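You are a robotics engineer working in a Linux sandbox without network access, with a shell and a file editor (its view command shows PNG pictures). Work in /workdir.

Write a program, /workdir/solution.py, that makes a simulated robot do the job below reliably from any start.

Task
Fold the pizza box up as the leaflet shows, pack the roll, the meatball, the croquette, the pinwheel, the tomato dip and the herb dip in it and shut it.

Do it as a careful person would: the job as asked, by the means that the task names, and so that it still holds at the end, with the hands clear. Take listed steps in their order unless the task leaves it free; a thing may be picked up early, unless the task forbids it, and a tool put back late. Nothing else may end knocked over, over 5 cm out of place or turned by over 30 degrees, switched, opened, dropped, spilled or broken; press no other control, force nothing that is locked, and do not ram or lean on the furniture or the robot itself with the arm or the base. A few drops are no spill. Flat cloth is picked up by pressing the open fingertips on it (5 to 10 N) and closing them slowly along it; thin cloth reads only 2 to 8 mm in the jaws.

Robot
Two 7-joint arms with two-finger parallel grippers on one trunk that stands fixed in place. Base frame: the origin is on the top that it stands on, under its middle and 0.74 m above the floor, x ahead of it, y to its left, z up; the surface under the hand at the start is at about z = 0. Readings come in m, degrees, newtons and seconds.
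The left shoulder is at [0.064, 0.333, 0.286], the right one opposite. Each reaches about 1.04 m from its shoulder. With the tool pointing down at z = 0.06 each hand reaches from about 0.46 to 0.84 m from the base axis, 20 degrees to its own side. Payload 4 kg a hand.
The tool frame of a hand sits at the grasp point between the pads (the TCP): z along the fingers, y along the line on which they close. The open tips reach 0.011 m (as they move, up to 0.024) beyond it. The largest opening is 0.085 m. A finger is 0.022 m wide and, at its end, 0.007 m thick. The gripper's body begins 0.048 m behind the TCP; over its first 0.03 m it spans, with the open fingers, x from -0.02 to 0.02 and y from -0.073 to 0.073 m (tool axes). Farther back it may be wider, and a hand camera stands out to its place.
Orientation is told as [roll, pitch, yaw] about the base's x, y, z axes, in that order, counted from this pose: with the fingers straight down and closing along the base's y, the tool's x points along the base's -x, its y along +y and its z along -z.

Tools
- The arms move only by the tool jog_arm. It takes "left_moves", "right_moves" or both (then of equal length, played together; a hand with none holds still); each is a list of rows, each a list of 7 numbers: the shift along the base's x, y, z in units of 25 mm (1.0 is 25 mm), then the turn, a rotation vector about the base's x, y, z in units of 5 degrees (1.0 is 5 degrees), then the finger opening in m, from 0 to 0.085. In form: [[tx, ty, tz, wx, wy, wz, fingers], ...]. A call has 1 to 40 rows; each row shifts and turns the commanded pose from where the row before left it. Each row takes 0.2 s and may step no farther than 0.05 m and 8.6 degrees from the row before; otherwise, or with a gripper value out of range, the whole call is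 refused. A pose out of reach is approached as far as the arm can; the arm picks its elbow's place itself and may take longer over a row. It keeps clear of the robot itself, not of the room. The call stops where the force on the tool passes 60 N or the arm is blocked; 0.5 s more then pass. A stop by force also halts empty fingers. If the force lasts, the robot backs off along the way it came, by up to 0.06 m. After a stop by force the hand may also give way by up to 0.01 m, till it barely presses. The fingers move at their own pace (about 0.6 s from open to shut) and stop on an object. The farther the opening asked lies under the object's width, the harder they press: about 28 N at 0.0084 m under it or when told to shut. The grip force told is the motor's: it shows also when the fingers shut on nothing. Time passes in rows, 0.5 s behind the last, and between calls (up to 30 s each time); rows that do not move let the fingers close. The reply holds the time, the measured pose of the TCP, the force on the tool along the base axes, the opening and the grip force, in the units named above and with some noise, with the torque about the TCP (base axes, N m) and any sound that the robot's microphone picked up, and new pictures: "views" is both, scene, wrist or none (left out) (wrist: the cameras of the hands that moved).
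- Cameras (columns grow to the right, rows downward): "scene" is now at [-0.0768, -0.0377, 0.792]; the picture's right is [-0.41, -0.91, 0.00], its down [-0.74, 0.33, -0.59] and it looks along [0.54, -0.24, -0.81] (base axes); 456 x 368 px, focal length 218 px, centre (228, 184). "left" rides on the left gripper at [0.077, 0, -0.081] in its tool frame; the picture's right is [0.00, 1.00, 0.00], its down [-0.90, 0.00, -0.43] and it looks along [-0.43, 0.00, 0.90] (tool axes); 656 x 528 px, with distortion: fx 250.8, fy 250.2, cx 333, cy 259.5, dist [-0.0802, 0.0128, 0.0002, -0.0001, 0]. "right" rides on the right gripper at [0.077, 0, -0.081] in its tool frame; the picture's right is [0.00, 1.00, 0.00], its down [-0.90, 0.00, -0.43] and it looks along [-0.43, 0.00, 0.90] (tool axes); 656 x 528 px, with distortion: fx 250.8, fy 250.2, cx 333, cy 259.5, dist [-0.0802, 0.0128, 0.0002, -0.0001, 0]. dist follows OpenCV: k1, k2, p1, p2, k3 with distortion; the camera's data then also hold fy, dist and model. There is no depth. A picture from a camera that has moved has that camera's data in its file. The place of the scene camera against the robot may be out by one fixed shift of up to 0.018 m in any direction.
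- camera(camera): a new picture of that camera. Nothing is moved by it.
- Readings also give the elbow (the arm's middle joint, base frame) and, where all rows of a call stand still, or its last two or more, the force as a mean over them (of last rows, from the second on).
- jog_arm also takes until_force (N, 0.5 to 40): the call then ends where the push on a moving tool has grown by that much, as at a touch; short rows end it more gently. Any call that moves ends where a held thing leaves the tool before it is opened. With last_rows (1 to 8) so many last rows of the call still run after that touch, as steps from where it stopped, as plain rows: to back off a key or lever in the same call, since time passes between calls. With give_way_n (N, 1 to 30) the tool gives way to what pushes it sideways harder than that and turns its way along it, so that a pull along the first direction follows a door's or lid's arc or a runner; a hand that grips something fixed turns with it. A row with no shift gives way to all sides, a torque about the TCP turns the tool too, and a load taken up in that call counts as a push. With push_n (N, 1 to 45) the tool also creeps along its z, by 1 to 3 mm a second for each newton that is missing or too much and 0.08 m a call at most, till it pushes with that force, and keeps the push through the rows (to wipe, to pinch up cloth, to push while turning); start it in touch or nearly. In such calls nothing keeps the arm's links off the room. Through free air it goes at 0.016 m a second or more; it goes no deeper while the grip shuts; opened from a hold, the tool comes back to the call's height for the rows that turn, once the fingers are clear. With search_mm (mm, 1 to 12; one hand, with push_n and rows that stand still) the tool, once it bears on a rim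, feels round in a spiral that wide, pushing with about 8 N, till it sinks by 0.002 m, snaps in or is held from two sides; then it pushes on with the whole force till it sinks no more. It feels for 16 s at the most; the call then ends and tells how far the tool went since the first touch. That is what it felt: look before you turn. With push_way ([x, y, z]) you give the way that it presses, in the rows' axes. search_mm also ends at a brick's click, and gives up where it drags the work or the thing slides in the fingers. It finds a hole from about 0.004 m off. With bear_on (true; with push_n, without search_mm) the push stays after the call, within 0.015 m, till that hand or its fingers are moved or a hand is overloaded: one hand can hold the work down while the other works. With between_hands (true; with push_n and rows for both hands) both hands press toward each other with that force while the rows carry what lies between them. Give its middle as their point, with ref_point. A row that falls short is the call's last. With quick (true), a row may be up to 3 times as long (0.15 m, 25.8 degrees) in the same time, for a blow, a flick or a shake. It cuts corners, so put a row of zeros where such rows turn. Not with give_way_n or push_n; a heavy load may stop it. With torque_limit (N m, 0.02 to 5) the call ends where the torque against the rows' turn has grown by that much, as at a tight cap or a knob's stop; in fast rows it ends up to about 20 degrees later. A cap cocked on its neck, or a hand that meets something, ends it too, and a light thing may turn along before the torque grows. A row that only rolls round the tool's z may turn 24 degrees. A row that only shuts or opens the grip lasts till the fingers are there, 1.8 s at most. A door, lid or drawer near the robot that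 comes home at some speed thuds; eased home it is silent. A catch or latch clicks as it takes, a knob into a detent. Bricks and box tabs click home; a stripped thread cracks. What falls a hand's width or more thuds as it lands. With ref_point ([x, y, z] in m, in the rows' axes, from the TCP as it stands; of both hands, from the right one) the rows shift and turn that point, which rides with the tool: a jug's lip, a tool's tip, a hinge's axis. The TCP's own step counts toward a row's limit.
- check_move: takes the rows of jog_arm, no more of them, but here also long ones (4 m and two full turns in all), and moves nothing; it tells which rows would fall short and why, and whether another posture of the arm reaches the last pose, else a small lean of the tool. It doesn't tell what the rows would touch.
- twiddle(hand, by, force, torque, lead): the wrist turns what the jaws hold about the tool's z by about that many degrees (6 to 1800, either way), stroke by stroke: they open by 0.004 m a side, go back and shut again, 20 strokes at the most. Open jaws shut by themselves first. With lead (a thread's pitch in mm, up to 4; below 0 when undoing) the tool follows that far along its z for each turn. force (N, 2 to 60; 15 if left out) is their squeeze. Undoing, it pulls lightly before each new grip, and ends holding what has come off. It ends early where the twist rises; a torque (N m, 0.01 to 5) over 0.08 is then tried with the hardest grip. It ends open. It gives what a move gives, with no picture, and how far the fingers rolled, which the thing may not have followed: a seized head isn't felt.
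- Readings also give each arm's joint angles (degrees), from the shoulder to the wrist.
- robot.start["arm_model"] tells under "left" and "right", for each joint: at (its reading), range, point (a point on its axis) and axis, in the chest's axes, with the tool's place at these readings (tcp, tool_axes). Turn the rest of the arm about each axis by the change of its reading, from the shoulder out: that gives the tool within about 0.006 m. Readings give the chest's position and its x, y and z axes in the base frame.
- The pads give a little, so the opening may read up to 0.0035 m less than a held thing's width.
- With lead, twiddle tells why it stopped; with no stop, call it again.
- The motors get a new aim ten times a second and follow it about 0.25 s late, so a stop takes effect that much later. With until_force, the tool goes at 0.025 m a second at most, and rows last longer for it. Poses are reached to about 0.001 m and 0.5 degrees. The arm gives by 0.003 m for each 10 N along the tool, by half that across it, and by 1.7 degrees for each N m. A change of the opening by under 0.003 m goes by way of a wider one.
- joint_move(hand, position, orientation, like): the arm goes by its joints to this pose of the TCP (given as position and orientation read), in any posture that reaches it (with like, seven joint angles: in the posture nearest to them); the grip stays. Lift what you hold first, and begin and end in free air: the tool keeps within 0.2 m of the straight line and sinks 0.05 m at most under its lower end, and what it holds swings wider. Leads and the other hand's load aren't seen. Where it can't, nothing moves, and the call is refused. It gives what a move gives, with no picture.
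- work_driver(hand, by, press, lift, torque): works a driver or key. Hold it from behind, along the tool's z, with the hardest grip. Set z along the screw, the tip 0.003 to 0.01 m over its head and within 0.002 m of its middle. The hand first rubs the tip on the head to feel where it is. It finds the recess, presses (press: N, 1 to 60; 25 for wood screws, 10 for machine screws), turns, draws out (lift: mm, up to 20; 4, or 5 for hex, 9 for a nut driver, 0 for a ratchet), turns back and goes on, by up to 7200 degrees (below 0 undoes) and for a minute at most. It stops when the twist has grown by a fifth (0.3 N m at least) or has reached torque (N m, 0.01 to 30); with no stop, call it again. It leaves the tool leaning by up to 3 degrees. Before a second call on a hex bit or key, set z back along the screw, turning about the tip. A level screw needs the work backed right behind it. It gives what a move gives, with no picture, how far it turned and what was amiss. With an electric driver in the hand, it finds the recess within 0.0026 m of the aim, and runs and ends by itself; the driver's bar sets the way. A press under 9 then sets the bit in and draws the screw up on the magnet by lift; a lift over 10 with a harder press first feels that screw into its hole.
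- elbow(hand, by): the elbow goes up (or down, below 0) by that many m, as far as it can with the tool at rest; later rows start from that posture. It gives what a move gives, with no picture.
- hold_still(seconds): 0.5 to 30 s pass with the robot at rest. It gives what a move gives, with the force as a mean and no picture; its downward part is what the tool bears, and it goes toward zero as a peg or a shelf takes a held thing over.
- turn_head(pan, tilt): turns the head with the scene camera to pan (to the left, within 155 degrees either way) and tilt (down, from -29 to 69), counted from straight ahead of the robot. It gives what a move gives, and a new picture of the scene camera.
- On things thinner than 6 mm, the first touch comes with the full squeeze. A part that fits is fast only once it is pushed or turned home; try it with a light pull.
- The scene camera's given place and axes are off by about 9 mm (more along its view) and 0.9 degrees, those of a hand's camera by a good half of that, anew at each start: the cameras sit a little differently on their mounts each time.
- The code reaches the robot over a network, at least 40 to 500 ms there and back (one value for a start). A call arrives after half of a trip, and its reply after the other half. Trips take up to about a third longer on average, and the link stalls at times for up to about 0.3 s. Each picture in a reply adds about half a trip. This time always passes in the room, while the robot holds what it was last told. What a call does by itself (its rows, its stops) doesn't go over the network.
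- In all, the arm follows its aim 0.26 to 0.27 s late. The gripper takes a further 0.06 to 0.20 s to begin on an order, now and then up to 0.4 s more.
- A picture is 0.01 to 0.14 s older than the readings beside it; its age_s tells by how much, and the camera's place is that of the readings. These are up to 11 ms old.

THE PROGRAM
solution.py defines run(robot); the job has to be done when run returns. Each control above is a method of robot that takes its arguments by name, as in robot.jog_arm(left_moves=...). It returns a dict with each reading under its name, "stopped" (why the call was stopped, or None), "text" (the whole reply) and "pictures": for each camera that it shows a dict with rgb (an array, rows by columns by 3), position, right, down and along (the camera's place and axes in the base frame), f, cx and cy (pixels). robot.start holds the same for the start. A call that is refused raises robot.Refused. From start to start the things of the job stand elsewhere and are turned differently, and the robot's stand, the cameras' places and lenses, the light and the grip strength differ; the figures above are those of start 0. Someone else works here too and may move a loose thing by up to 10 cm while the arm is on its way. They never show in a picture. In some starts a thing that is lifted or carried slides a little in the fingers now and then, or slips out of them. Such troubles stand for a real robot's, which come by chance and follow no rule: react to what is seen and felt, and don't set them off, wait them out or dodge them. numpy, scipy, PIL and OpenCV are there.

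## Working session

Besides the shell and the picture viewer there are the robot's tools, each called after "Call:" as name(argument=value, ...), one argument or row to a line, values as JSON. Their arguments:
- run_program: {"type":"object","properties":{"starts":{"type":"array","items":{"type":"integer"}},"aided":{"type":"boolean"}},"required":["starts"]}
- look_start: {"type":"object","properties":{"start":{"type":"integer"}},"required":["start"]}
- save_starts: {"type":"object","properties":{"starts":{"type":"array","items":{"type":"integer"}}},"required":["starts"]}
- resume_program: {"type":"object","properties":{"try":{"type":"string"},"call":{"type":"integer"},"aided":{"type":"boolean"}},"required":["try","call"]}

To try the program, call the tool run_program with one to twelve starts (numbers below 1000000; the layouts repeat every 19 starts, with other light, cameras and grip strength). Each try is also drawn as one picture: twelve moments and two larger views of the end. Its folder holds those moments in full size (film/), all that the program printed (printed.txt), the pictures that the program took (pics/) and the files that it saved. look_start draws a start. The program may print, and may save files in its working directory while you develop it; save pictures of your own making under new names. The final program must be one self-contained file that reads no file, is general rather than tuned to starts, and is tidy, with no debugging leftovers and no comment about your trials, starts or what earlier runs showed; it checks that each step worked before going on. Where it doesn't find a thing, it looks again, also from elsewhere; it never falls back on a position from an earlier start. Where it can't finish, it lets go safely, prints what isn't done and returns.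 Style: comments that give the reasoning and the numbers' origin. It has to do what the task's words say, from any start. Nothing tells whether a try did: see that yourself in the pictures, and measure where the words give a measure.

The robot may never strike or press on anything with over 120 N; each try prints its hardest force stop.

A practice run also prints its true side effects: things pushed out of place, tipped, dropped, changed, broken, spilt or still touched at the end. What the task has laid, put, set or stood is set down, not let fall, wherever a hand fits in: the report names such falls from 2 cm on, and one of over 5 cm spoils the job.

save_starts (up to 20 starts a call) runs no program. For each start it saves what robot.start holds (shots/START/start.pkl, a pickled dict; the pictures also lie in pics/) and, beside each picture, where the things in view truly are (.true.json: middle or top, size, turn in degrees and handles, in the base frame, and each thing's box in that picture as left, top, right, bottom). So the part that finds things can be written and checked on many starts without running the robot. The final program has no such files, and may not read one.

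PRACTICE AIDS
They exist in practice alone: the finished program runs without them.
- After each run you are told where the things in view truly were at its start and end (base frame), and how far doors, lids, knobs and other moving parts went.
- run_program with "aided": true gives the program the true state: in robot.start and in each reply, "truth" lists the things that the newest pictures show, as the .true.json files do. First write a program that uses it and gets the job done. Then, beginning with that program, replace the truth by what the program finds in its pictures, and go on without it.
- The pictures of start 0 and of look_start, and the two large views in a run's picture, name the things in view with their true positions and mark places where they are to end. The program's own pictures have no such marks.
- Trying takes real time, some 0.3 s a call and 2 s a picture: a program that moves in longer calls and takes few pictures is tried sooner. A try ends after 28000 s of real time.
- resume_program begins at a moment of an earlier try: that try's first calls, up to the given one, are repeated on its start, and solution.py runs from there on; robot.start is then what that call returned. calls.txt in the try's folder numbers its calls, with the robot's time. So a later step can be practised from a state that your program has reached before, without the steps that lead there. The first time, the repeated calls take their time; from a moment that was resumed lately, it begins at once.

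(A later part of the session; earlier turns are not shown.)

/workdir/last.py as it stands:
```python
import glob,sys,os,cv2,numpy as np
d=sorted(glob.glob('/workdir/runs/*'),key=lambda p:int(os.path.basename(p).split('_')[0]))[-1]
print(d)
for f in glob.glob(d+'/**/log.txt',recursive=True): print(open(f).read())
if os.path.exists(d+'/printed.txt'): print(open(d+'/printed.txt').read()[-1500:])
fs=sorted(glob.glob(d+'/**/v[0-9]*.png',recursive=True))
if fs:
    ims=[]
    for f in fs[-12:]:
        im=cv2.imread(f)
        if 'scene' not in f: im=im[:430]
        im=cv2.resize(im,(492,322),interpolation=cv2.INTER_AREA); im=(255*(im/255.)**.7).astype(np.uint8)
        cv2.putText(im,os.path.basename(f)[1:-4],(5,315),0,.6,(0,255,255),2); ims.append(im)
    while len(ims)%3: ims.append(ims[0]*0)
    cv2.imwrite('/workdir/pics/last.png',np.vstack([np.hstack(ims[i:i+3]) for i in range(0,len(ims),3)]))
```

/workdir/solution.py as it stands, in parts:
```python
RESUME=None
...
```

View /workdir/pics/g.png

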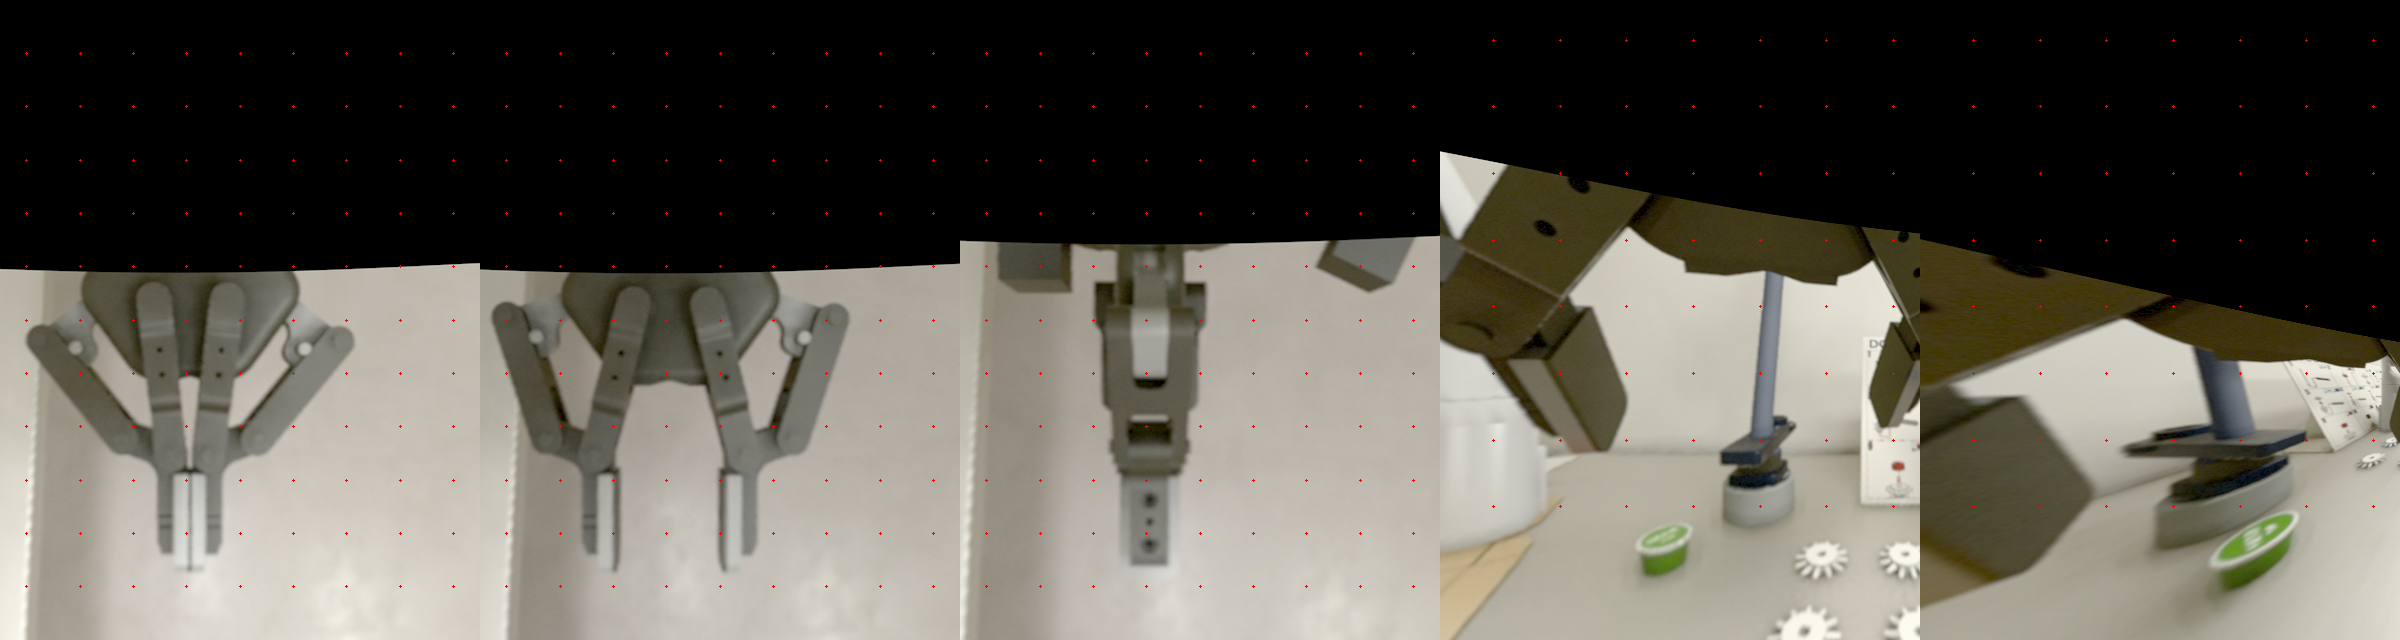

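```bash
mkdir -p /workdir/src; cd /workdir
cat > src/a_geometry.py <<'E'
"""Fold a pizza box from its flat blank, pack six things in it and shut it.

Lengths are in mm, angles in degrees and forces in N throughout.
"""
import itertools
from collections import namedtuple

import cv2
import numpy as np
from scipy import ndimage
from scipy.optimize import least_squares
from scipy.spatial.transform import Rotation


class Failed(Exception):
    """A step did not work."""


# ---------------------------------------------------------------- geometry

HANDS = ("left", "right")
OTHER = {"left": "right", "right": "left"}
OPEN = 85.0

# tip: the point midway between the fingertips' ends; R: the tool's axes; w: the opening.
Pose = namedtuple("Pose", "tip R w")


def vec(*values):
    return np.array(values, float)


X, Y, Z = np.eye(3)


def sind(angle):
    return np.sin(np.radians(angle))


def cosd(angle):
    return np.cos(np.radians(angle))


def norm(v):
    return np.linalg.norm(v, axis=-1)


def unit(v):
    return v / np.maximum(norm(v), 1e-9)[..., None]


def wrap(angle):
    return (angle + 180) % 360 - 180


def azimuth(v):
    return np.degrees(np.arctan2(v[1], v[0]))


def turn(axis, angle=1.0):
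    return Rotation.from_rotvec(np.asarray(axis, float) * angle, degrees=True).as_matrix()


def turn_between(first, second):
    return Rotation.from_matrix(second @ first.T).as_rotvec(degrees=True)


def down(camera, lean=0.0, toward=0.0):
    """Fingers down, the camera on the side `camera`, the wrist leaning to the side `toward`."""
    return turn(turn(Z, toward) @ Y, lean) @ turn(Z, camera) @ np.diag([1.0, -1.0, -1.0])


def tip_reach(w):
    """Fingertips beyond the TCP: 11 open, 24 shut, on the arc of a 57.5 mm link."""
    return np.sqrt(57.5 ** 2 - (w / 2 - 5.5) ** 2) - 33.0


def tcp_of(pose):
    return pose.tip - pose.R[:, 2] * tip_reach(pose.w)


def shifted(pose, by):
    return pose._replace(tip=pose.tip + by)


def at_height(pose, z):
    return shifted(pose, Z * (z - pose.tip[2]))


def blend(a, b, t):
    return Pose(a.tip + (b.tip - a.tip) * t, turn(turn_between(a.R, b.R), t) @ a.R, a.w + (b.w - a.w) * t)


class Frame:
    """A frame turned about the vertical."""

    def __init__(self, origin, yaw):
        self.origin = vec(*origin, 0)[:3]
        self.yaw = wrap(yaw)
        self.R = turn(Z, yaw)

    def point(self, local):
        return np.asarray(local, float) @ self.R.T + self.origin

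    def local(self, point):
        return (np.asarray(point, float) - self.origin) @ self.R

    def pose(self, tip, R, w=0.0):
        return Pose(self.point(tip), self.R @ R, w)

    def local_pose(self, pose):
        return Pose(self.local(pose.tip), self.R.T @ pose.R, pose.w)

    def child(self, origin, yaw):
        return Frame(self.point(vec(*origin, 0)[:3]), self.yaw + yaw)


E
cat > src/b_arms.py <<'E'
# ---------------------------------------------------------------- the arms

# From robot.start["arm_model"] with all joints at zero: a ball shoulder, an elbow and a ball wrist.
UPPER_ARM, FOREARM, WRIST_TO_TCP = 420.8, 314.3, 309.5
SIDE = {"left": 1, "right": -1}
SHOULDER = {hand: vec(60, 330 * SIDE[hand], 285.8) for hand in HANDS}
JOINT_LIMITS = vec(175, 126, 175, 145, 175, 117, 175)

# Balls that cover a hand, as seen by the other hand's camera:
# x, y, the share of the opening that adds to y, z from the TCP when shut, radius.
FINGER_BALLS = np.array([(0, 4, .5, 13, 11), (0, 5, .5, -6, 13), (0, 16, .5, -26, 17),
                         (0, 34, .27, -45, 17), (0, 48, .1, -64, 16)])
HAND_BALLS = np.vstack([FINGER_BALLS, FINGER_BALLS * vec(1, -1, -1, 1, 1),
                        [(0, 0, 0, -68, 30), (0, 0, 0, -100, 41), (77, 0, 0, -92, 30), (55, 0, 0, -125, 25)],
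                        [(0, 0, 0, z, 46) for z in (-140, -182, -225, -267, -WRIST_TO_TCP)]])
FOREARM_SHARES = np.linspace(0, 6 / 7, 7)
UPPER_ARM_SHARES = np.linspace(.4, .88, 5)
RADII = np.r_[HAND_BALLS[:, 4], [48] * len(FOREARM_SHARES), [52] * len(UPPER_ARM_SHARES)]

# Balls (x, y, z, radius) that cover the arms' feet, the head's post with its foot, and the head.
BODY = np.array([(60, 330 * s, z, r) for s in (1, -1)
                 for z, r in ((0, 50), (45, 50), (90, 50), (135, 50), (180, 50), (230, 55), (286, 66))]
                + [(0, 0, 0, 57), (0, 0, 45, 57), (0, 0, 85, 50), (58, 0, 103, 30), (-100, 0, 790, 100)]
                + [(-5 - .14 * h, 0, 100 + h, 30) for h in range(0, 640, 40)], float)


def postures(hand, poses):
    """Joint angles, covering balls and spare reach for each pose, with the elbow straight up."""
    R = np.array([p.R for p in poses])
    w = np.array([p.w for p in poses], float)
    tool = R[:, :, 2]
    tcp = np.array([p.tip for p in poses]) - tool * tip_reach(w)[:, None]
    shoulder, side = SHOULDER[hand], SIDE[hand]
    wrist = tcp - WRIST_TO_TCP * tool
    span, line = norm(wrist - shoulder), unit(wrist - shoulder)
    along = (UPPER_ARM ** 2 - FOREARM ** 2 + span ** 2) / (2 * span)
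    off = np.sqrt(np.maximum(UPPER_ARM ** 2 - along ** 2, 1))
    elbow = shoulder + along[:, None] * line + off[:, None] * unit(Z - line * line[:, 2:])
    upper, fore = unit(elbow - shoulder), unit(wrist - elbow)
    hinge = unit(np.cross(Z, line))
    wrist_hinge = unit(np.cross(fore, tool))

    def angle(a, b, axis):
        return np.degrees(np.arctan2((np.cross(a, b) * axis).sum(-1), (a * b).sum(-1)))

    joints = np.stack([-side * angle(Y, hinge, Z), angle(Z, upper, hinge), 0 * span, angle(upper, fore, hinge),
                       side * angle(hinge, wrist_hinge, fore), angle(fore, tool, wrist_hinge),
                       side * angle(wrist_hinge, -R[:, :, 1], tool)], -1)
    x, y, share, z, _ = HAND_BALLS.T
    pulled_back = (tip_reach(0) - tip_reach(w))[:, None] * np.abs(2 * share)
    local = np.stack(np.broadcast_arrays(x, y + share * w[:, None], z - pulled_back), -1)
    balls = np.concatenate([tcp[:, None] + local @ R.transpose(0, 2, 1),
                            elbow[:, None] + FOREARM_SHARES[:, None] * (wrist - elbow)[:, None],
                            shoulder + UPPER_ARM_SHARES[:, None] * (elbow - shoulder)[:, None]], 1)
    return joints, balls, UPPER_ARM + FOREARM - span


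def pose_at(hand, joints, w):
    """Forward kinematics."""
    side, q = SIDE[hand], joints
    upper = Rotation.from_euler("ZY", [-side * q[0], q[1]], degrees=True).as_matrix()
    fore = upper @ Rotation.from_euler("ZY", [side * q[2], q[3]], degrees=True).as_matrix()
    tool = fore @ Rotation.from_euler("ZYZ", [side * q[4], q[5], side * q[6] + 180], degrees=True).as_matrix()
    wrist = SHOULDER[hand] + UPPER_ARM * upper[:, 2] + FOREARM * fore[:, 2]
    return Pose(wrist + (WRIST_TO_TCP + tip_reach(w)) * tool[:, 2], tool, w)


def gaps(balls, obstacles):
    """For each posture's balls, the smallest gap to the obstacle balls (x, y, z, radius)."""
    centres = obstacles[:, :3]
    squares = (balls ** 2).sum(-1)[..., None] + (centres ** 2).sum(-1) - 2 * balls @ centres.T
    return (np.sqrt(np.maximum(squares, 0)) - obstacles[:, 3] - RADII[:, None]).min((-1, -2))


def arm_balls(hand, poses):
    """The room that an arm takes up in these poses, as obstacle balls."""
    balls = postures(hand, poses)[1]
    return np.c_[balls.reshape(-1, 3), np.tile(RADII, len(poses))]


class Arms:
    """Moves the two arms and keeps track of the poses that they were told."""

    def __init__(self, robot):
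        self.robot = robot
        self.reply = robot.start
        self.told = {hand: self.measured(hand)._replace(w=OPEN) for hand in HANDS}
        # Walls may stand close by: the links stay in this box, which grows only
        # toward places where things of the job are seen to lie.
        self.room = np.array([(-200.0, -510.0), (620.0, 510.0)])
        self.obstacles = np.zeros((0, 4))

    def measured(self, hand):
        R = Rotation.from_euler("xyz", self.reply[hand + "_orientation"], degrees=True).as_matrix() @ down(180)
        w = self.reply[hand + "_width"] * 1000
        return Pose(np.array(self.reply[hand + "_position"]) * 1000 + R[:, 2] * tip_reach(w), R, w)

    def joints(self, hand):
        return np.array(self.reply[hand + "_joint angles"])

    def force(self, hand):
        return np.array(self.reply[hand + "_contact_force"])

    def ease(self, hand, poses, avoid=None):
        """For each pose the smallest margin, mm or about as many degrees, to any limit or obstacle."""
        joints, balls, spare = postures(hand, poses)
        margins = (JOINT_LIMITS - np.abs(joints) - vec(5, 5, 5, 1, 10, 2, 12)) * vec(1, 1, 1, 4, 1, 2, 1)
        obstacles = np.vstack([BODY, self.obstacles] + ([] if avoid is None else [avoid]))
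        walls = np.minimum(balls[..., :2] - self.room[0], self.room[1] - balls[..., :2]).min(-1) - RADII
        # A nearly straight wrist or elbow makes the joints race.
        return np.min([margins.min(1), 2 * (joints[:, 5] - 12), spare - 12, gaps(balls, obstacles), walls.min(1)], 0)

    def play(self, paths, **options):
        """Go through one pose a row with each hand named. Returns False if the call was stopped."""
        count = max(len(path) for path in paths.values())
        for first in range(0, count, 40):
            moves = {}
            for hand, path in paths.items():
                rows = moves[hand + "_moves"] = []
                for index in range(first, min(count, first + 40)):
                    last, pose = self.told[hand], path[min(index, len(path) - 1)]
                    rows.append(np.r_[(tcp_of(pose) - tcp_of(last)) / 25, turn_between(last.R, pose.R) / 5,
                                      np.clip(pose.w, 0, OPEN) / 1000].tolist())
                    self.told[hand] = pose
            self.reply = self.robot.jog_arm(**moves, **options)
            short = "out of reach" in self.reply["text"]
            if short or self.reply["stopped"]:
                for hand in paths:
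                    pose = self.measured(hand)
                    w = self.told[hand].w
                    self.told[hand] = Pose(tcp_of(pose) + pose.R[:, 2] * tip_reach(w), pose.R, w)
                if short:
                    raise Failed("a pose was out of reach")
                return False
        return True

    def move(self, hand, *poses, pace=25.0, rest=0):
        """Straight lines that start and end gently, at up to `pace` mm a row."""
        path, last = [], self.told[hand]
        for pose in poses:
            length, angle = norm(pose.tip - last.tip), norm(turn_between(last.R, pose.R))
            count = int(max(1.5 * length / pace, angle / 5, np.sqrt(length / 1.5), np.sqrt(angle))) + 1
            path += [blend(last, pose, t * t * (3 - 2 * t)) for t in np.arange(1, count + 1) / count]
            last = pose
        self.finish({hand: path + path[-1:] * rest})

    def trace(self, hand, poses, pace=5.0, rest=2):
        """Through the poses at an even pace, for work in contact."""
        self.trace_both({hand: poses}, pace, rest)

    def trace_both(self, routes, pace=5.0, rest=2):
        paths = {hand: [self.told[hand]] for hand in routes}
        for poses in zip(*routes.values()):
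            legs = [(path[-1], pose) for path, pose in zip(paths.values(), poses)]
            count = int(max(max(norm(b.tip - a.tip) / pace, norm(turn_between(a.R, b.R)) / 4) for a, b in legs)) + 1
            for path, (a, b) in zip(paths.values(), legs):
                path += [blend(a, b, t) for t in np.arange(1, count + 1) / count]
        self.finish({hand: path[1:] + path[-1:] * rest for hand, path in paths.items()})

    def finish(self, paths):
        if not self.play(paths):
            raise Failed("a move was stopped: %s" % self.reply["stopped"])

    def grip(self, hand, w):
        """Set the opening with the TCP at rest; returns the opening reached."""
        pose = self.told[hand]
        self.finish({hand: [Pose(tcp_of(pose) + pose.R[:, 2] * tip_reach(w), pose.R, w)] * 3})
        return self.measured(hand).w

    def swing(self, hand, pose):
        """A move by the joints, which ends with the elbow straight up."""
        orientation = Rotation.from_matrix(pose.R @ down(180).T).as_euler("xyz", degrees=True)
        self.reply = self.robot.joint_move(hand=hand, position=(tcp_of(pose) / 1000).tolist(),
                                           orientation=orientation.tolist(),
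                                           like=postures(hand, [pose])[0][0].tolist())
        self.told[hand] = pose
        if self.reply["stopped"]:
            self.told[hand] = self.measured(hand)._replace(w=pose.w)
            raise Failed("a move was stopped: %s" % self.reply["stopped"])

    def way_margin(self, hand, stops, floor, avoid):
        """The smallest margin along joint moves through these poses."""
        joints = postures(hand, stops)[0]
        poses = [pose_at(hand, a + (b - a) * t, stops[0].w) for a, b in zip(joints, joints[1:])
                 for t in np.linspace(0, 1, int(np.max(np.abs(b - a) / vec(3, 3, 3, 3, 6, 5, 15))) + 3)[1:]]
        return min(self.ease(hand, poses, avoid).min(), min(pose.tip[2] for pose in poses) - floor + 20)

    def travel(self, hand, goal, floor, avoid=None):
        """Go through free air to the goal with the fingertips over `floor`, clear of the other arm."""
        start = self.told[hand]
        goal = goal._replace(w=start.w)
        other = arm_balls(OTHER[hand], [self.told[OTHER[hand]]])
        avoid = other if avoid is None else np.vstack([other, avoid])
        wanted = min(12, self.ease(hand, [start, goal], avoid).min() - 3)
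        random = np.random.default_rng(0)
        best_margin, best = -np.inf, None
        for attempt in range(400):
            # First the direct way, then ever wider detours from both of its ends.
            spread = min(15 + 4 * attempt, 170)
            detours = [shifted(pose, random.normal(0, spread, 3) * vec(1, 1, 0) + Z * random.uniform(0, 1.5 * spread))
                       for pose in (start, goal)] if attempt else []
            if detours and self.ease(hand, detours, avoid).min() < wanted:
                continue
            margin = self.way_margin(hand, [start] + detours + [goal], floor, avoid)
            if margin > best_margin:
                best_margin, best = margin, detours + [goal]
            if margin >= wanted:
                break
        if best_margin < min(wanted, 0):
            raise Failed("no free way for the %s arm" % hand)
        for pose in best:
            self.swing(hand, pose)


E
cat > src/e_job.py <<'E'
# ---------------------------------------------------------------- the job

CARD = 3.0
HOVER = 75.0


def crease(box, name, along=0.0):
    """A frame on a crease: x points out over the flat panel, y runs along the crease."""
    origin, yaw = {"left side": ((-96.5, 0), 180), "right side": ((96.5, 0), 0),
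                   "front wall": ((0, -78.2), -90), "back wall": ((0, 74.7), 90),
                   "left wing": ((-92, 198), 180), "right wing": ((92, 198), 0),
                   "flap": ((0, 257.6), 90)}[name]
    return box.child(origin, yaw).child((0, along), 0)


def pusher(frame, camera, out, z, lean=2.0):
    """Shut fingers whose leading lower edge lies `out` from the crease and `z` over the table."""
    return frame.pose(vec(out, 0, z) + turn(Y, lean) @ X * 11, down(camera, lean))


class Job:
    def __init__(self, robot):
        self.robot = robot
        self.arms = Arms(robot)
        self.box = None
        self.holder = None
        self.table = 0.0
        self.floor = HOVER

    def park_pose(self, hand):
        return Pose(vec(340, 300 * SIDE[hand], 250), down(-90 * SIDE[hand]), self.arms.told[hand].w)

    def rise(self, hand, z=None):
        pose = self.arms.told[hand]
        z = z or self.floor
        if pose.tip[2] < z - 1:
            self.arms.move(hand, at_height(pose, z))
        if self.holder == hand:
            self.holder = None

    def park(self, hand):
        self.rise(hand)
        if norm(self.arms.told[hand].tip - self.park_pose(hand).tip) > 1:
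            self.arms.travel(hand, self.park_pose(hand), self.floor)

    def approach(self, hand, pose):
        """Bring a hand to hover over a pose."""
        self.rise(hand)
        if abs(self.arms.told[hand].w - pose.w) > 1:
            self.arms.move(hand, self.arms.told[hand]._replace(w=pose.w), rest=2)
        self.arms.travel(hand, at_height(pose, max(self.floor, pose.tip[2])), self.floor)

    def hold_poses(self, box, spots):
        poses = []
        for u, v in spots:
            for lean, toward, camera in itertools.product((12, 25, 36), range(0, 360, 30), (0, 180)):
                R = down(toward + camera, lean, toward)
                poses.append(box.pose((u, v, CARD + 11 * sind(lean)), R))
        return poses

    def plan(self, box, variants, spots, keep=True):
        """Choose the working hand, a variant (key -> poses) and where the other hand holds."""
        arms, holds = self.arms, self.hold_poses(box, spots)
        options = []
        for hand in HANDS:
            other = OTHER[hand]
            hold_ease = None
            for key, poses in variants.items():
                poses = poses + [at_height(p, max(self.floor, p.tip[2])) for p in (poses[0], poses[-1])]
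                ease = arms.ease(hand, poses).min()
                if ease < 0:
                    continue
                swept = arm_balls(hand, poses)
                if hold_ease is None:
                    hold_ease = np.minimum(arms.ease(other, holds),
                                           arms.ease(other, [at_height(p, self.floor) for p in holds]))
                    usable = np.flatnonzero(hold_ease > 0)
                    hold_joints, hold_balls, _ = postures(other, holds)
                turn_cost = np.abs(postures(hand, poses[:1])[0][0] - arms.joints(hand)).max() / 90
                if keep and self.holder == other:
                    local = box.local(arms.told[other].tip)
                    if min(norm(local[:2] - spot) for spot in spots) < 12:
                        margin = min(ease, gaps(postures(other, [arms.told[other]])[1], swept)[0])
                        options.append((min(margin, 25) + 10 * (margin > 8) - turn_cost, margin, hand, key, None))
                if len(usable):
                    margin = np.minimum(np.minimum(gaps(hold_balls[usable], swept), hold_ease[usable]), ease)
                    merit = (np.minimum(margin, 25) - 10 * np.array([1 + holds[i].R[2, 2] for i in usable])
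                             - np.abs(hold_joints[usable] - arms.joints(other)).max(1) / 180)
                    best = np.argmax(merit)
                    options.append((merit[best] - turn_cost, margin[best], hand, key, holds[usable[best]]))
        if not options:
            return -np.inf, None, None, None
        return max(options, key=lambda option: option[0])[1:]

    def prepare(self, variants, spots):
        """Set one hand down on the card; returns the other hand and the variant that it can do."""
        margin, hand, key, hold = self.plan(self.box, variants, spots)
        note("plan", margin, hand, key, hold and self.box.local(hold.tip), hold and -self.box.R.T @ hold.R[:, 2] * 10)
        if margin < 0:
            raise Failed("the arms cannot reach this fold together")
        if hold is not None:
            arms, other = self.arms, OTHER[hand]
            self.rise(hand)
            swept = arm_balls(other, [hold, at_height(hold, self.floor)])
            if gaps(postures(hand, [arms.told[hand]])[1], swept)[0] < 60:
                self.park(hand)
            self.approach(other, hold)
            arms.move(other, shifted(hold, 4 * Z))
            self.press(other, shifted(hold, -5 * Z), -Z, 36)
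            self.holder = other
        return hand, key

    def press(self, hand, pose, way, force, most=12.0):
        """Go to the pose and on along `way` till the hand pushes with that force."""
        extra = 0.0
        while extra <= most:
            self.arms.trace(hand, [shifted(pose, way * extra)], pace=3, rest=3)
            missing = force + self.arms.force(hand) @ way
            if missing < .1 * force:
                return extra
            extra += np.clip(missing / (4 if way[2] else 1.8), 1, 4)
        raise Failed("the hand met nothing to press on")

    def lift_edge(self, hand, frame, camera, length, angle, push):
        """Prise a flat panel up by friction on its 3 mm edge."""
        arms = self.arms
        arms.move(hand, pusher(frame, camera, length + 7, 6))
        arms.trace(hand, [pusher(frame, camera, length + 6, -.7)], pace=3)
        extra = self.press(hand, pusher(frame, camera, length - push * .4, -.7), -frame.R[:, 0], push)
        bite = push * .4 + extra
        arc = [pusher(frame, camera, (length - bite) * cosd(a) - .5 * bite * sind(a), (length - .4 * bite) * sind(a))
               for a in np.linspace(0, angle, 11)]
        arms.trace(hand, arc, pace=4)
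        arms.trace(hand, [pusher(frame, camera, length + 6, (length - 3) * sind(angle))], pace=6, rest=0)

    def fold_flat(self, name, length, target, spots, places):
        def arc(frame, camera, first, last):
            radius = length - 10
            return [pusher(frame, camera, length * cosd(a) + 1.5 * sind(a), max(2, length * sind(a) - 8.5)) if a < 90
                    else pusher(frame, camera, radius * cosd(a) + 1.5 * sind(a) - 2, 1.5 + radius * sind(a) - 1.5 * cosd(a))
                    for a in np.linspace(first, last, int(abs(last - first) / 7) + 2)]

        variants = {}
        for along, camera in itertools.product(places, (0, 180)):
            frame = crease(self.box, name, along)
            variants[along, camera] = [pusher(frame, camera, length + 7, 0)] + arc(frame, camera, 60, target)[::-4][::-1]
        hand, (along, camera) = self.prepare(variants, spots)
        self.approach(hand, variants[along, camera][0])
        self.relocate(hand)
        frame = crease(self.box, name, along)
        self.lift_edge(hand, frame, camera, length, 50, 14)
        self.relocate(hand)
        self.arms.trace(hand, [pusher(frame, camera, length + 6, 3)] + arc(frame, camera, 18, target), rest=3)
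        self.relocate(hand)
        self.arms.trace(hand, arc(frame, camera, target, 60), pace=8, rest=0)
        self.rise(hand)
        self.relocate(hand)

    def fold_ear(self, side, end, target):
        """side: -1 left, 1 right; end: -1 front, 1 back."""
        def stroke(camera, angles):
            hinge = vec(96.5 * side, 71.5 if end > 0 else -75, 20)
            poses = []
            for a in angles:
                along, outward = vec(-side * sind(a), end * cosd(a), 0), vec(side * cosd(a), end * sind(a), 0)
                half = 11 * abs(sind(a)) + 11.5 * abs(cosd(a))
                poses.append(self.box.pose(hinge + 33 * along + (half + 1.5) * outward, down(camera)))
            return poses

        variants = {camera: stroke(camera, np.linspace(-25, target, 6)) for camera in (0, 90, 180, 270)}
        spots = [(u, v) for u in (-45, 0, 45) for v in (-25, 25) if u * side <= 0 or v * end < 0]
        hand, camera = self.prepare(variants, spots)
        self.approach(hand, variants[camera][0])
        self.relocate(hand)
        poses = stroke(camera, np.linspace(-25, target, 24))
        self.arms.move(hand, poses[0])
        self.arms.trace(hand, poses, pace=7)
        self.relocate(hand)
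        self.arms.trace(hand, stroke(camera, np.linspace(target, 70, 10)), pace=9, rest=0)
        self.rise(hand)
        self.relocate(hand)

    def slide(self, hand, spot, camera, goal):
        start = self.box
        local = Pose(vec(*spot, CARD), down(camera), OPEN)
        self.approach(hand, start.pose(*local))
        self.arms.move(hand, shifted(start.pose(*local), 4 * Z))
        self.press(hand, shifted(start.pose(*local), -4 * Z), -Z, 18)
        local = start.local_pose(self.arms.told[hand])
        frames = [Frame(start.origin + (goal.origin - start.origin) * t, start.yaw + wrap(goal.yaw - start.yaw) * t)
                  for t in np.linspace(0, 1, 40)]
        self.arms.trace(hand, [frame.pose(*local) for frame in frames], pace=8)
        self.rise(hand)
        self.relocate(hand)


E
cat > dev/harness.py <<'E'
# ---- development harness
import pickle, sys, time
np.set_printoptions(precision=1,suppress=True,linewidth=200)
_log=open('log.txt','w')
def note(*a): print(*[round(float(x),1) if isinstance(x,(float,np.floating)) else x for x in a],file=_log,flush=True)
class Spy:
    def __init__(s,robot): s.r=robot; s.start=robot.start; s.Refused=robot.Refused; s.n=0; s.job=None; s.pics=[]
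    def __getattr__(s,name):
        def call(**kw):
            s.n+=1
            try: r=getattr(s.r,name)(**kw)
            except s.Refused as e:
                note(f'#{s.n} REFUSED',name,e); raise
            if name in('jog_arm','joint_move'):
                j=s.job; j.arms.reply=r; f=sys._getframe(1)
                while f.f_locals.get('self') is j.arms: f=f.f_back
                B=j.box or Frame((0,0),0); t=f'#{s.n} {r["clock"]:.0f}s {f.f_code.co_name} '
                quiet=True
                for h in HANDS:
                    if h+'_moves' in kw or kw.get('hand')==h:
                        m=j.arms.measured(h); F=B.R.T@j.arms.force(h)
                        t+=f'{h[0]}{B.local(m.tip)} '+(f'e{B.R.T@(m.tip-j.arms.told[h].tip)} w{m.w:.1f} F{F} ' if name=='jog_arm' else f'JM{np.round(j.arms.joints(h)).astype(int)}')
                        quiet&=norm(F)<2
                ex=[l[:120] for l in r['text'].split('\n') if not l.startswith(('left_','right_','clock','chest','head','stops so')) and 'joints allow' not in l]
                note(('.' if quiet and not ex else '')+t,*ex)
            for c,p in (r.get('pictures') or {}).items():
                cv2.imwrite(f'v{s.n:03d}_{c}.png',p['rgb'][:,:,::-1])
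                pickle.dump(dict(cam={k:v for k,v in p.items() if k!='rgb'},truth=r.get('truth'),reply={k:v for k,v in s.job.arms.reply.items() if k not in('pictures','truth')}),open(f'v{s.n:03d}_{c}.pkl','wb'))
            return r
        return call
def true_look(job,*cams):
    seen={}
    for c in cams: seen.update({t['name']:t for t in job.robot.camera(camera=c).get('truth') or []})
    t=' '.join(f"{''.join(x[0] for x in n.split()[2:]).upper()}={v['now']:.0f}" for n,v in sorted(seen.items()) if 'now' in v and n.startswith('pizza') and abs(v['now'])>1.5)
    b=seen['pizza box']
    P=[(vec(0,0),seen['pizza box inside']['top']),(vec(0,-1.75),b['centre'])]+[(vec(*v),seen['pizza box '+n]['pivot']) for n,v in (('left side',(-96.5,-1.75)),('right side',(96.5,-1.75)),('front wall',(0,-78.2)),('back wall',(0,74.7))) if 'pizza box '+n in seen]
    a=np.array([p[0] for p in P]);c=np.array([p[1][:2] for p in P])*1000
    ys=b['yaw']+np.linspace(-.5,.5,21); e=[np.var(c-a@turn(Z,y)[:2,:2].T,0).sum()+.1*(y-b['yaw'])**2 for y in ys]; y=ys[np.argmin(e)]
    F=Frame((c-a@turn(Z,y)[:2,:2].T).mean(0),y)
    note(f'#{job.robot.n} LOOK',t,F.origin[:2],F.yaw,f"tilt{b['tilt']}" if b['tilt'] else '')
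    return F,seen
def _relocate(self,hand): self.box=true_look(self,hand)[0]
if not hasattr(Job,'relocate'): Job.relocate=_relocate
_hist={}
def _plain(x):
    if isinstance(x,Pose): return ('__P',tuple(x))
    if isinstance(x,dict): return {k:_plain(v) for k,v in x.items()}
    if isinstance(x,list): return [_plain(v) for v in x]
    if type(x).__name__ in globals() and hasattr(x,'__dict__'): return ('__O',type(x).__name__,{k:_plain(v) for k,v in x.__dict__.items() if k not in('robot','reply','arms')})
    return x
def _unplain(x,job):
    if isinstance(x,tuple) and len(x) and isinstance(x[0],str):
        if x[0]=='__P': return Pose(*x[1])
        if x[0]=='__O':
            o=object.__new__(globals()[x[1]]); o.__dict__.update(_unplain(x[2],job)); o.robot=job.robot; o.arms=job.arms; return o
    if isinstance(x,dict): return {k:_unplain(v,job) for k,v in x.items()}
    if isinstance(x,list): return [_unplain(v,job) for v in x]
    return x
def mark(job,name):
    note(f'==== {name} at call {job.robot.n}')
    _hist[job.robot.n]=pickle.dumps((job.robot.n,_plain(job)[2],_plain(job.arms)[2])); pickle.dump(_hist,open('hist.pkl','wb'))
def begin(robot):
    spy=Spy(robot); job=spy.job=Job(spy)
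    if RESUME:
        import zlib
        spy.n,a,b=pickle.loads(zlib.decompress(RESUME)); job.__dict__.update(_unplain(a,job)); job.arms.__dict__.update(_unplain(b,job))
    return job
E
cat > mk.sh <<'E'
#!/bin/bash
cd /workdir; python3 - "$@" <<'P'
import sys,pickle,glob,zlib
a=sys.argv[1:]; r=None
if len(a)>1: r=zlib.compress(pickle.load(open(glob.glob(f'runs/{a[1]}*/**/hist.pkl',recursive=True)[0],'rb'))[int(a[2])])
open('solution.py','w').write(''.join(open(f).read() for f in sorted(glob.glob('src/*.py')))+f'RESUME={r!r}\n'+open('dev/harness.py').read()+open(a[0]).read())
P
python3 -m py_compile solution.py
E
sed -i "s/print(open(f).read())/print(''.join(l for l in open(f) if l[0]!='.' or len(sys.argv)>1))/" last.py
cat > dev/e5.py <<'E'
def run(robot):
    j=begin(robot); a=j.arms; L,R=HANDS
    a.room[0,1]=-900
    j.box,T=true_look(j,'scene')
    j.park(R)
    for n,to in (('tomato dip',(390,120)),('herb dip',(390,210))):
        p=np.array(T[n]['centre'])*1000
        g=Pose(vec(p[0],p[1],10),down(0),70)
        j.approach(L,g); a.move(L,g); note('w',a.grip(L,0)); z=a.told[L].tip[2]; j.rise(L)
        q=Pose(vec(*to,z+.5),down(0),0)
        j.approach(L,q); a.move(L,q); a.grip(L,70); j.rise(L)
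    mark(j,'dips')
    j.slide(L,(0,0),180,Frame((290,-115),190))
    mark(j,'slid')
    spots=[(u,v) for u in (-45,0,45) for v in (-25,25)]
    j.fold_flat('left side',39.5,160,[s for s in spots if s[0]>=0],(-25,25)); mark(j,'ls')
    j.fold_flat('right side',39.5,160,[s for s in spots if s[0]<=0],(-25,25)); mark(j,'rs')
    for s,e in ((1,-1),(-1,-1),(-1,1),(1,1)):
        j.fold_ear(s,e,160); mark(j,'ear')
E
./mk.sh dev/e5.py
```

```text
(no output)
```

Call:
run_program(
  starts=[17],
  aided=true,
)

```text
start 17: the program crashed; ended at 61 s after 23 calls; force stops 0; side effects: none; picture: runs/015_start17/film.png
truly, at the start (base frame, m): pizza box middle [0.24, -0.305, 0.002], turned 121.0 degrees; roll middle [0.348, -0.679, 0.019], turned -20.0 degrees; pizza box inside top [0.238, -0.306, 0.003], turned 121.0 degrees; meatball middle [0.367, -0.609, 0.019], turned -20.0 degrees; croquette middle [0.271, -0.658, 0.017], turned -20.0 degrees; pinwheel middle [0.29, -0.588, 0.014], turned -20.0 degrees; tomato dip middle [0.362, -0.007, 0.015], turned 10.0 degrees; herb dip middle [0.12, -0.059, 0.015], turned 151.0 degrees; baking tray middle [0.319, -0.633, 0.006], turned 75.0 degrees; pizza box leaflet middle [-0.071, -0.66, 0.133], turned 105.0 degrees; pizza box left lid wing middle [0.131, -0.495, 0.002], turned to 0.0 degrees (shut 90.0, open 0.0); pin wheel middle [0.3, 0.11, 0.006], turned -79.0 degrees; pizza box left back ear middle [0.217, -0.454, 0.002], turned to 0.0 degrees (shut 90.0, open 0.0); pizza box inner wall middle [0.363, -0.232, 0.002], turned to 0.0 degrees (shut 90.0, open 0.0); pin wheel middle [0.3, 0.2, 0.006], turned -90.0 degrees; pizza box wall top middle [0.343, -0.243, 0.002], turned to -0.0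 degrees (shut 90.0, open 0.0)
truly, at the end (base frame, m): pizza box middle [0.24, -0.305, 0.002], turned 121.0 degrees; roll middle [0.348, -0.679, 0.019], turned -20.0 degrees; pizza box inside top [0.238, -0.306, 0.003], turned 121.0 degrees; meatball middle [0.367, -0.609, 0.019], turned -20.0 degrees; croquette middle [0.271, -0.658, 0.017], turned -20.0 degrees; pinwheel middle [0.29, -0.588, 0.014], turned -20.0 degrees; tomato dip middle [0.388, 0.119, 0.015], turned 10.0 degrees; herb dip middle [0.388, 0.21, 0.015], turned 151.0 degrees; pizza box right side middle [0.18, -0.205, 0.002], turned to 0.0 degrees (shut 90.0, open 0.0); pizza box right back ear middle [0.098, -0.254, 0.002], turned to 0.0 degrees (shut 90.0, open 0.0); pizza box back wall middle [0.157, -0.354, 0.002], turned to -0.0 degrees (shut 90.0, open 0.0); pizza box right front ear middle [0.265, -0.155, 0.002], turned to 0.0 degrees (shut 90.0, open 0.0); pizza box front wall middle [0.323, -0.255, 0.002], turned to -0.0 degrees (shut 90.0, open 0.0); pizza box wall top middle [0.343, -0.243, 0.002], turned to -0.0 degrees (shut 90.0, open 0.0); pizza box inner wall middle [0.363, -0.232, 0.002], turned to 0.0 degrees (shut 90.0, open 0.0); pizza box left side middle [0.3, -0.405, 0.002], turned to 0.0 degrees (shut 90.0, open 0.0)
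truly, parts that move: pizza box left lid wing turns from 90 (shut) to 0 (open) degrees: 0 at the start, 0 to 0 on the way, 0 at the end; pizza box left back ear turns from 90 (shut) to 0 (open) degrees: 0 at the start, 0 to 0 on the way, 0 at the end; pizza box inner wall turns from 90 (shut) to 0 (open) degrees: 0 at the start, 0 to 0 on the way, 0 at the end; pizza box wall top turns from 90 (shut) to 0 (open) degrees: -0 at the start, -0 to -0 on the way, -0 at the end; pizza box front wall turns from 90 (shut) to 0 (open) degrees: -0 at the start, -0 to -0 on the way, -0 at the end; pizza box left front ear turns from 90 (shut) to 0 (open) degrees: 0 at the start, 0 to 0 on the way, 0 at the end; pizza box left side turns from 90 (shut) to 0 (open) degrees: 0 at the start, 0 to 0 on the way, 0 at the end; pizza box right front ear turns from 90 (shut) to 0 (open) degrees: 0 at the start, 0 to 0 on the way, 0 at the end
Traceback (most recent call last):
  File "solution.py", line 608, in run
    j.slide(L,(0,0),180,Frame((290,-115),190))
    ~~~~~~~^^^^^^^^^^^^^^^^^^^^^^^^^^^^^^^^^^^
  File "solution.py", line 517, in slide
    self.approach(hand, start.pose(*local))
    ~~~~~~~~~~~~~^^^^^^^^^^^^^^^^^^^^^^^^^^
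  File "solution.py", line 382, in approach
    self.arms.travel(hand, at_height(pose, max(self.floor, pose.tip[2])), self.floor)
    ~~~~~~~~~~~~~~~~^^^^^^^^^^^^^^^^^^^^^^^^^^^^^^^^^^^^^^^^^^^^^^^^^^^^^^^^^^^^^^^^^
  File "solution.py", line 329, in travel
    self.swing(hand, pose)
    ~~~~~~~~~~^^^^^^^^^^^^
  File "solution.py", line 290, in swing
    self.reply = self.robot.joint_move(hand=hand, position=(tcp_of(pose) / 1000).tolist(),
                 ~~~~~~~~~~~~~~~~~~~~~^^^^^^^^^^^^^^^^^^^^^^^^^^^^^^^^^^^^^^^^^^^^^^^^^^^^
  File "solution.py", line 539, in call
    try: r=getattr(s.r,name)(**kw)
           ~~~~~~~~~~~~~~~~~^^^^^^
Refused: it found no way there; nothing moved
```

```bash
cd /workdir; python3 last.py
```

```text
/workdir/runs/015_start17
#1 LOOK  [ 238.2 -306. ] 121.0 
w 48.2
#9 32s run l[ 286.3 -348.4    5.5] e[-0.6  1.1  2.9] w47.7 F[0.8 0.4 3.4] 
w 48.2
==== dips at call 19
#23 REFUSED joint_move it found no way there; nothing moved

y.run_path("solution.py")["run"](Robot())
  File "solution.py", line 608, in run
    j.slide(L,(0,0),180,Frame((290,-115),190))
    ~~~~~~~^^^^^^^^^^^^^^^^^^^^^^^^^^^^^^^^^^^
  File "solution.py", line 517, in slide
    self.approach(hand, start.pose(*local))
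    ~~~~~~~~~~~~~^^^^^^^^^^^^^^^^^^^^^^^^^^
  File "solution.py", line 382, in approach
    self.arms.travel(hand, at_height(pose, max(self.floor, pose.tip[2])), self.floor)
    ~~~~~~~~~~~~~~~~^^^^^^^^^^^^^^^^^^^^^^^^^^^^^^^^^^^^^^^^^^^^^^^^^^^^^^^^^^^^^^^^^
  File "solution.py", line 329, in travel
    self.swing(hand, pose)
    ~~~~~~~~~~^^^^^^^^^^^^
  File "solution.py", line 290, in swing
    self.reply = self.robot.joint_move(hand=hand, position=(tcp_of(pose) / 1000).tolist(),
                 ~~~~~~~~~~~~~~~~~~~~~^^^^^^^^^^^^^^^^^^^^^^^^^^^^^^^^^^^^^^^^^^^^^^^^^^^^
                                       orientation=orientation.tolist(),
                                       ^^^^^^^^^^^^^^^^^^^^^^^^^^^^^^^^^
                                       like=postures(hand, [pose])[0][0].tolist())
                                       ^^^^^^^^^^^^^^^^^^^^^^^^^^^^^^^^^^^^^^^^^^^
  File "solution.py", line 539, in call
    try: r=getattr(s.r,name)(**kw)
           ~~~~~~~~~~~~~~~~~^^^^^^
           ~~~~~~~~~~~~^^
Refused: it found no way there; nothing moved
```

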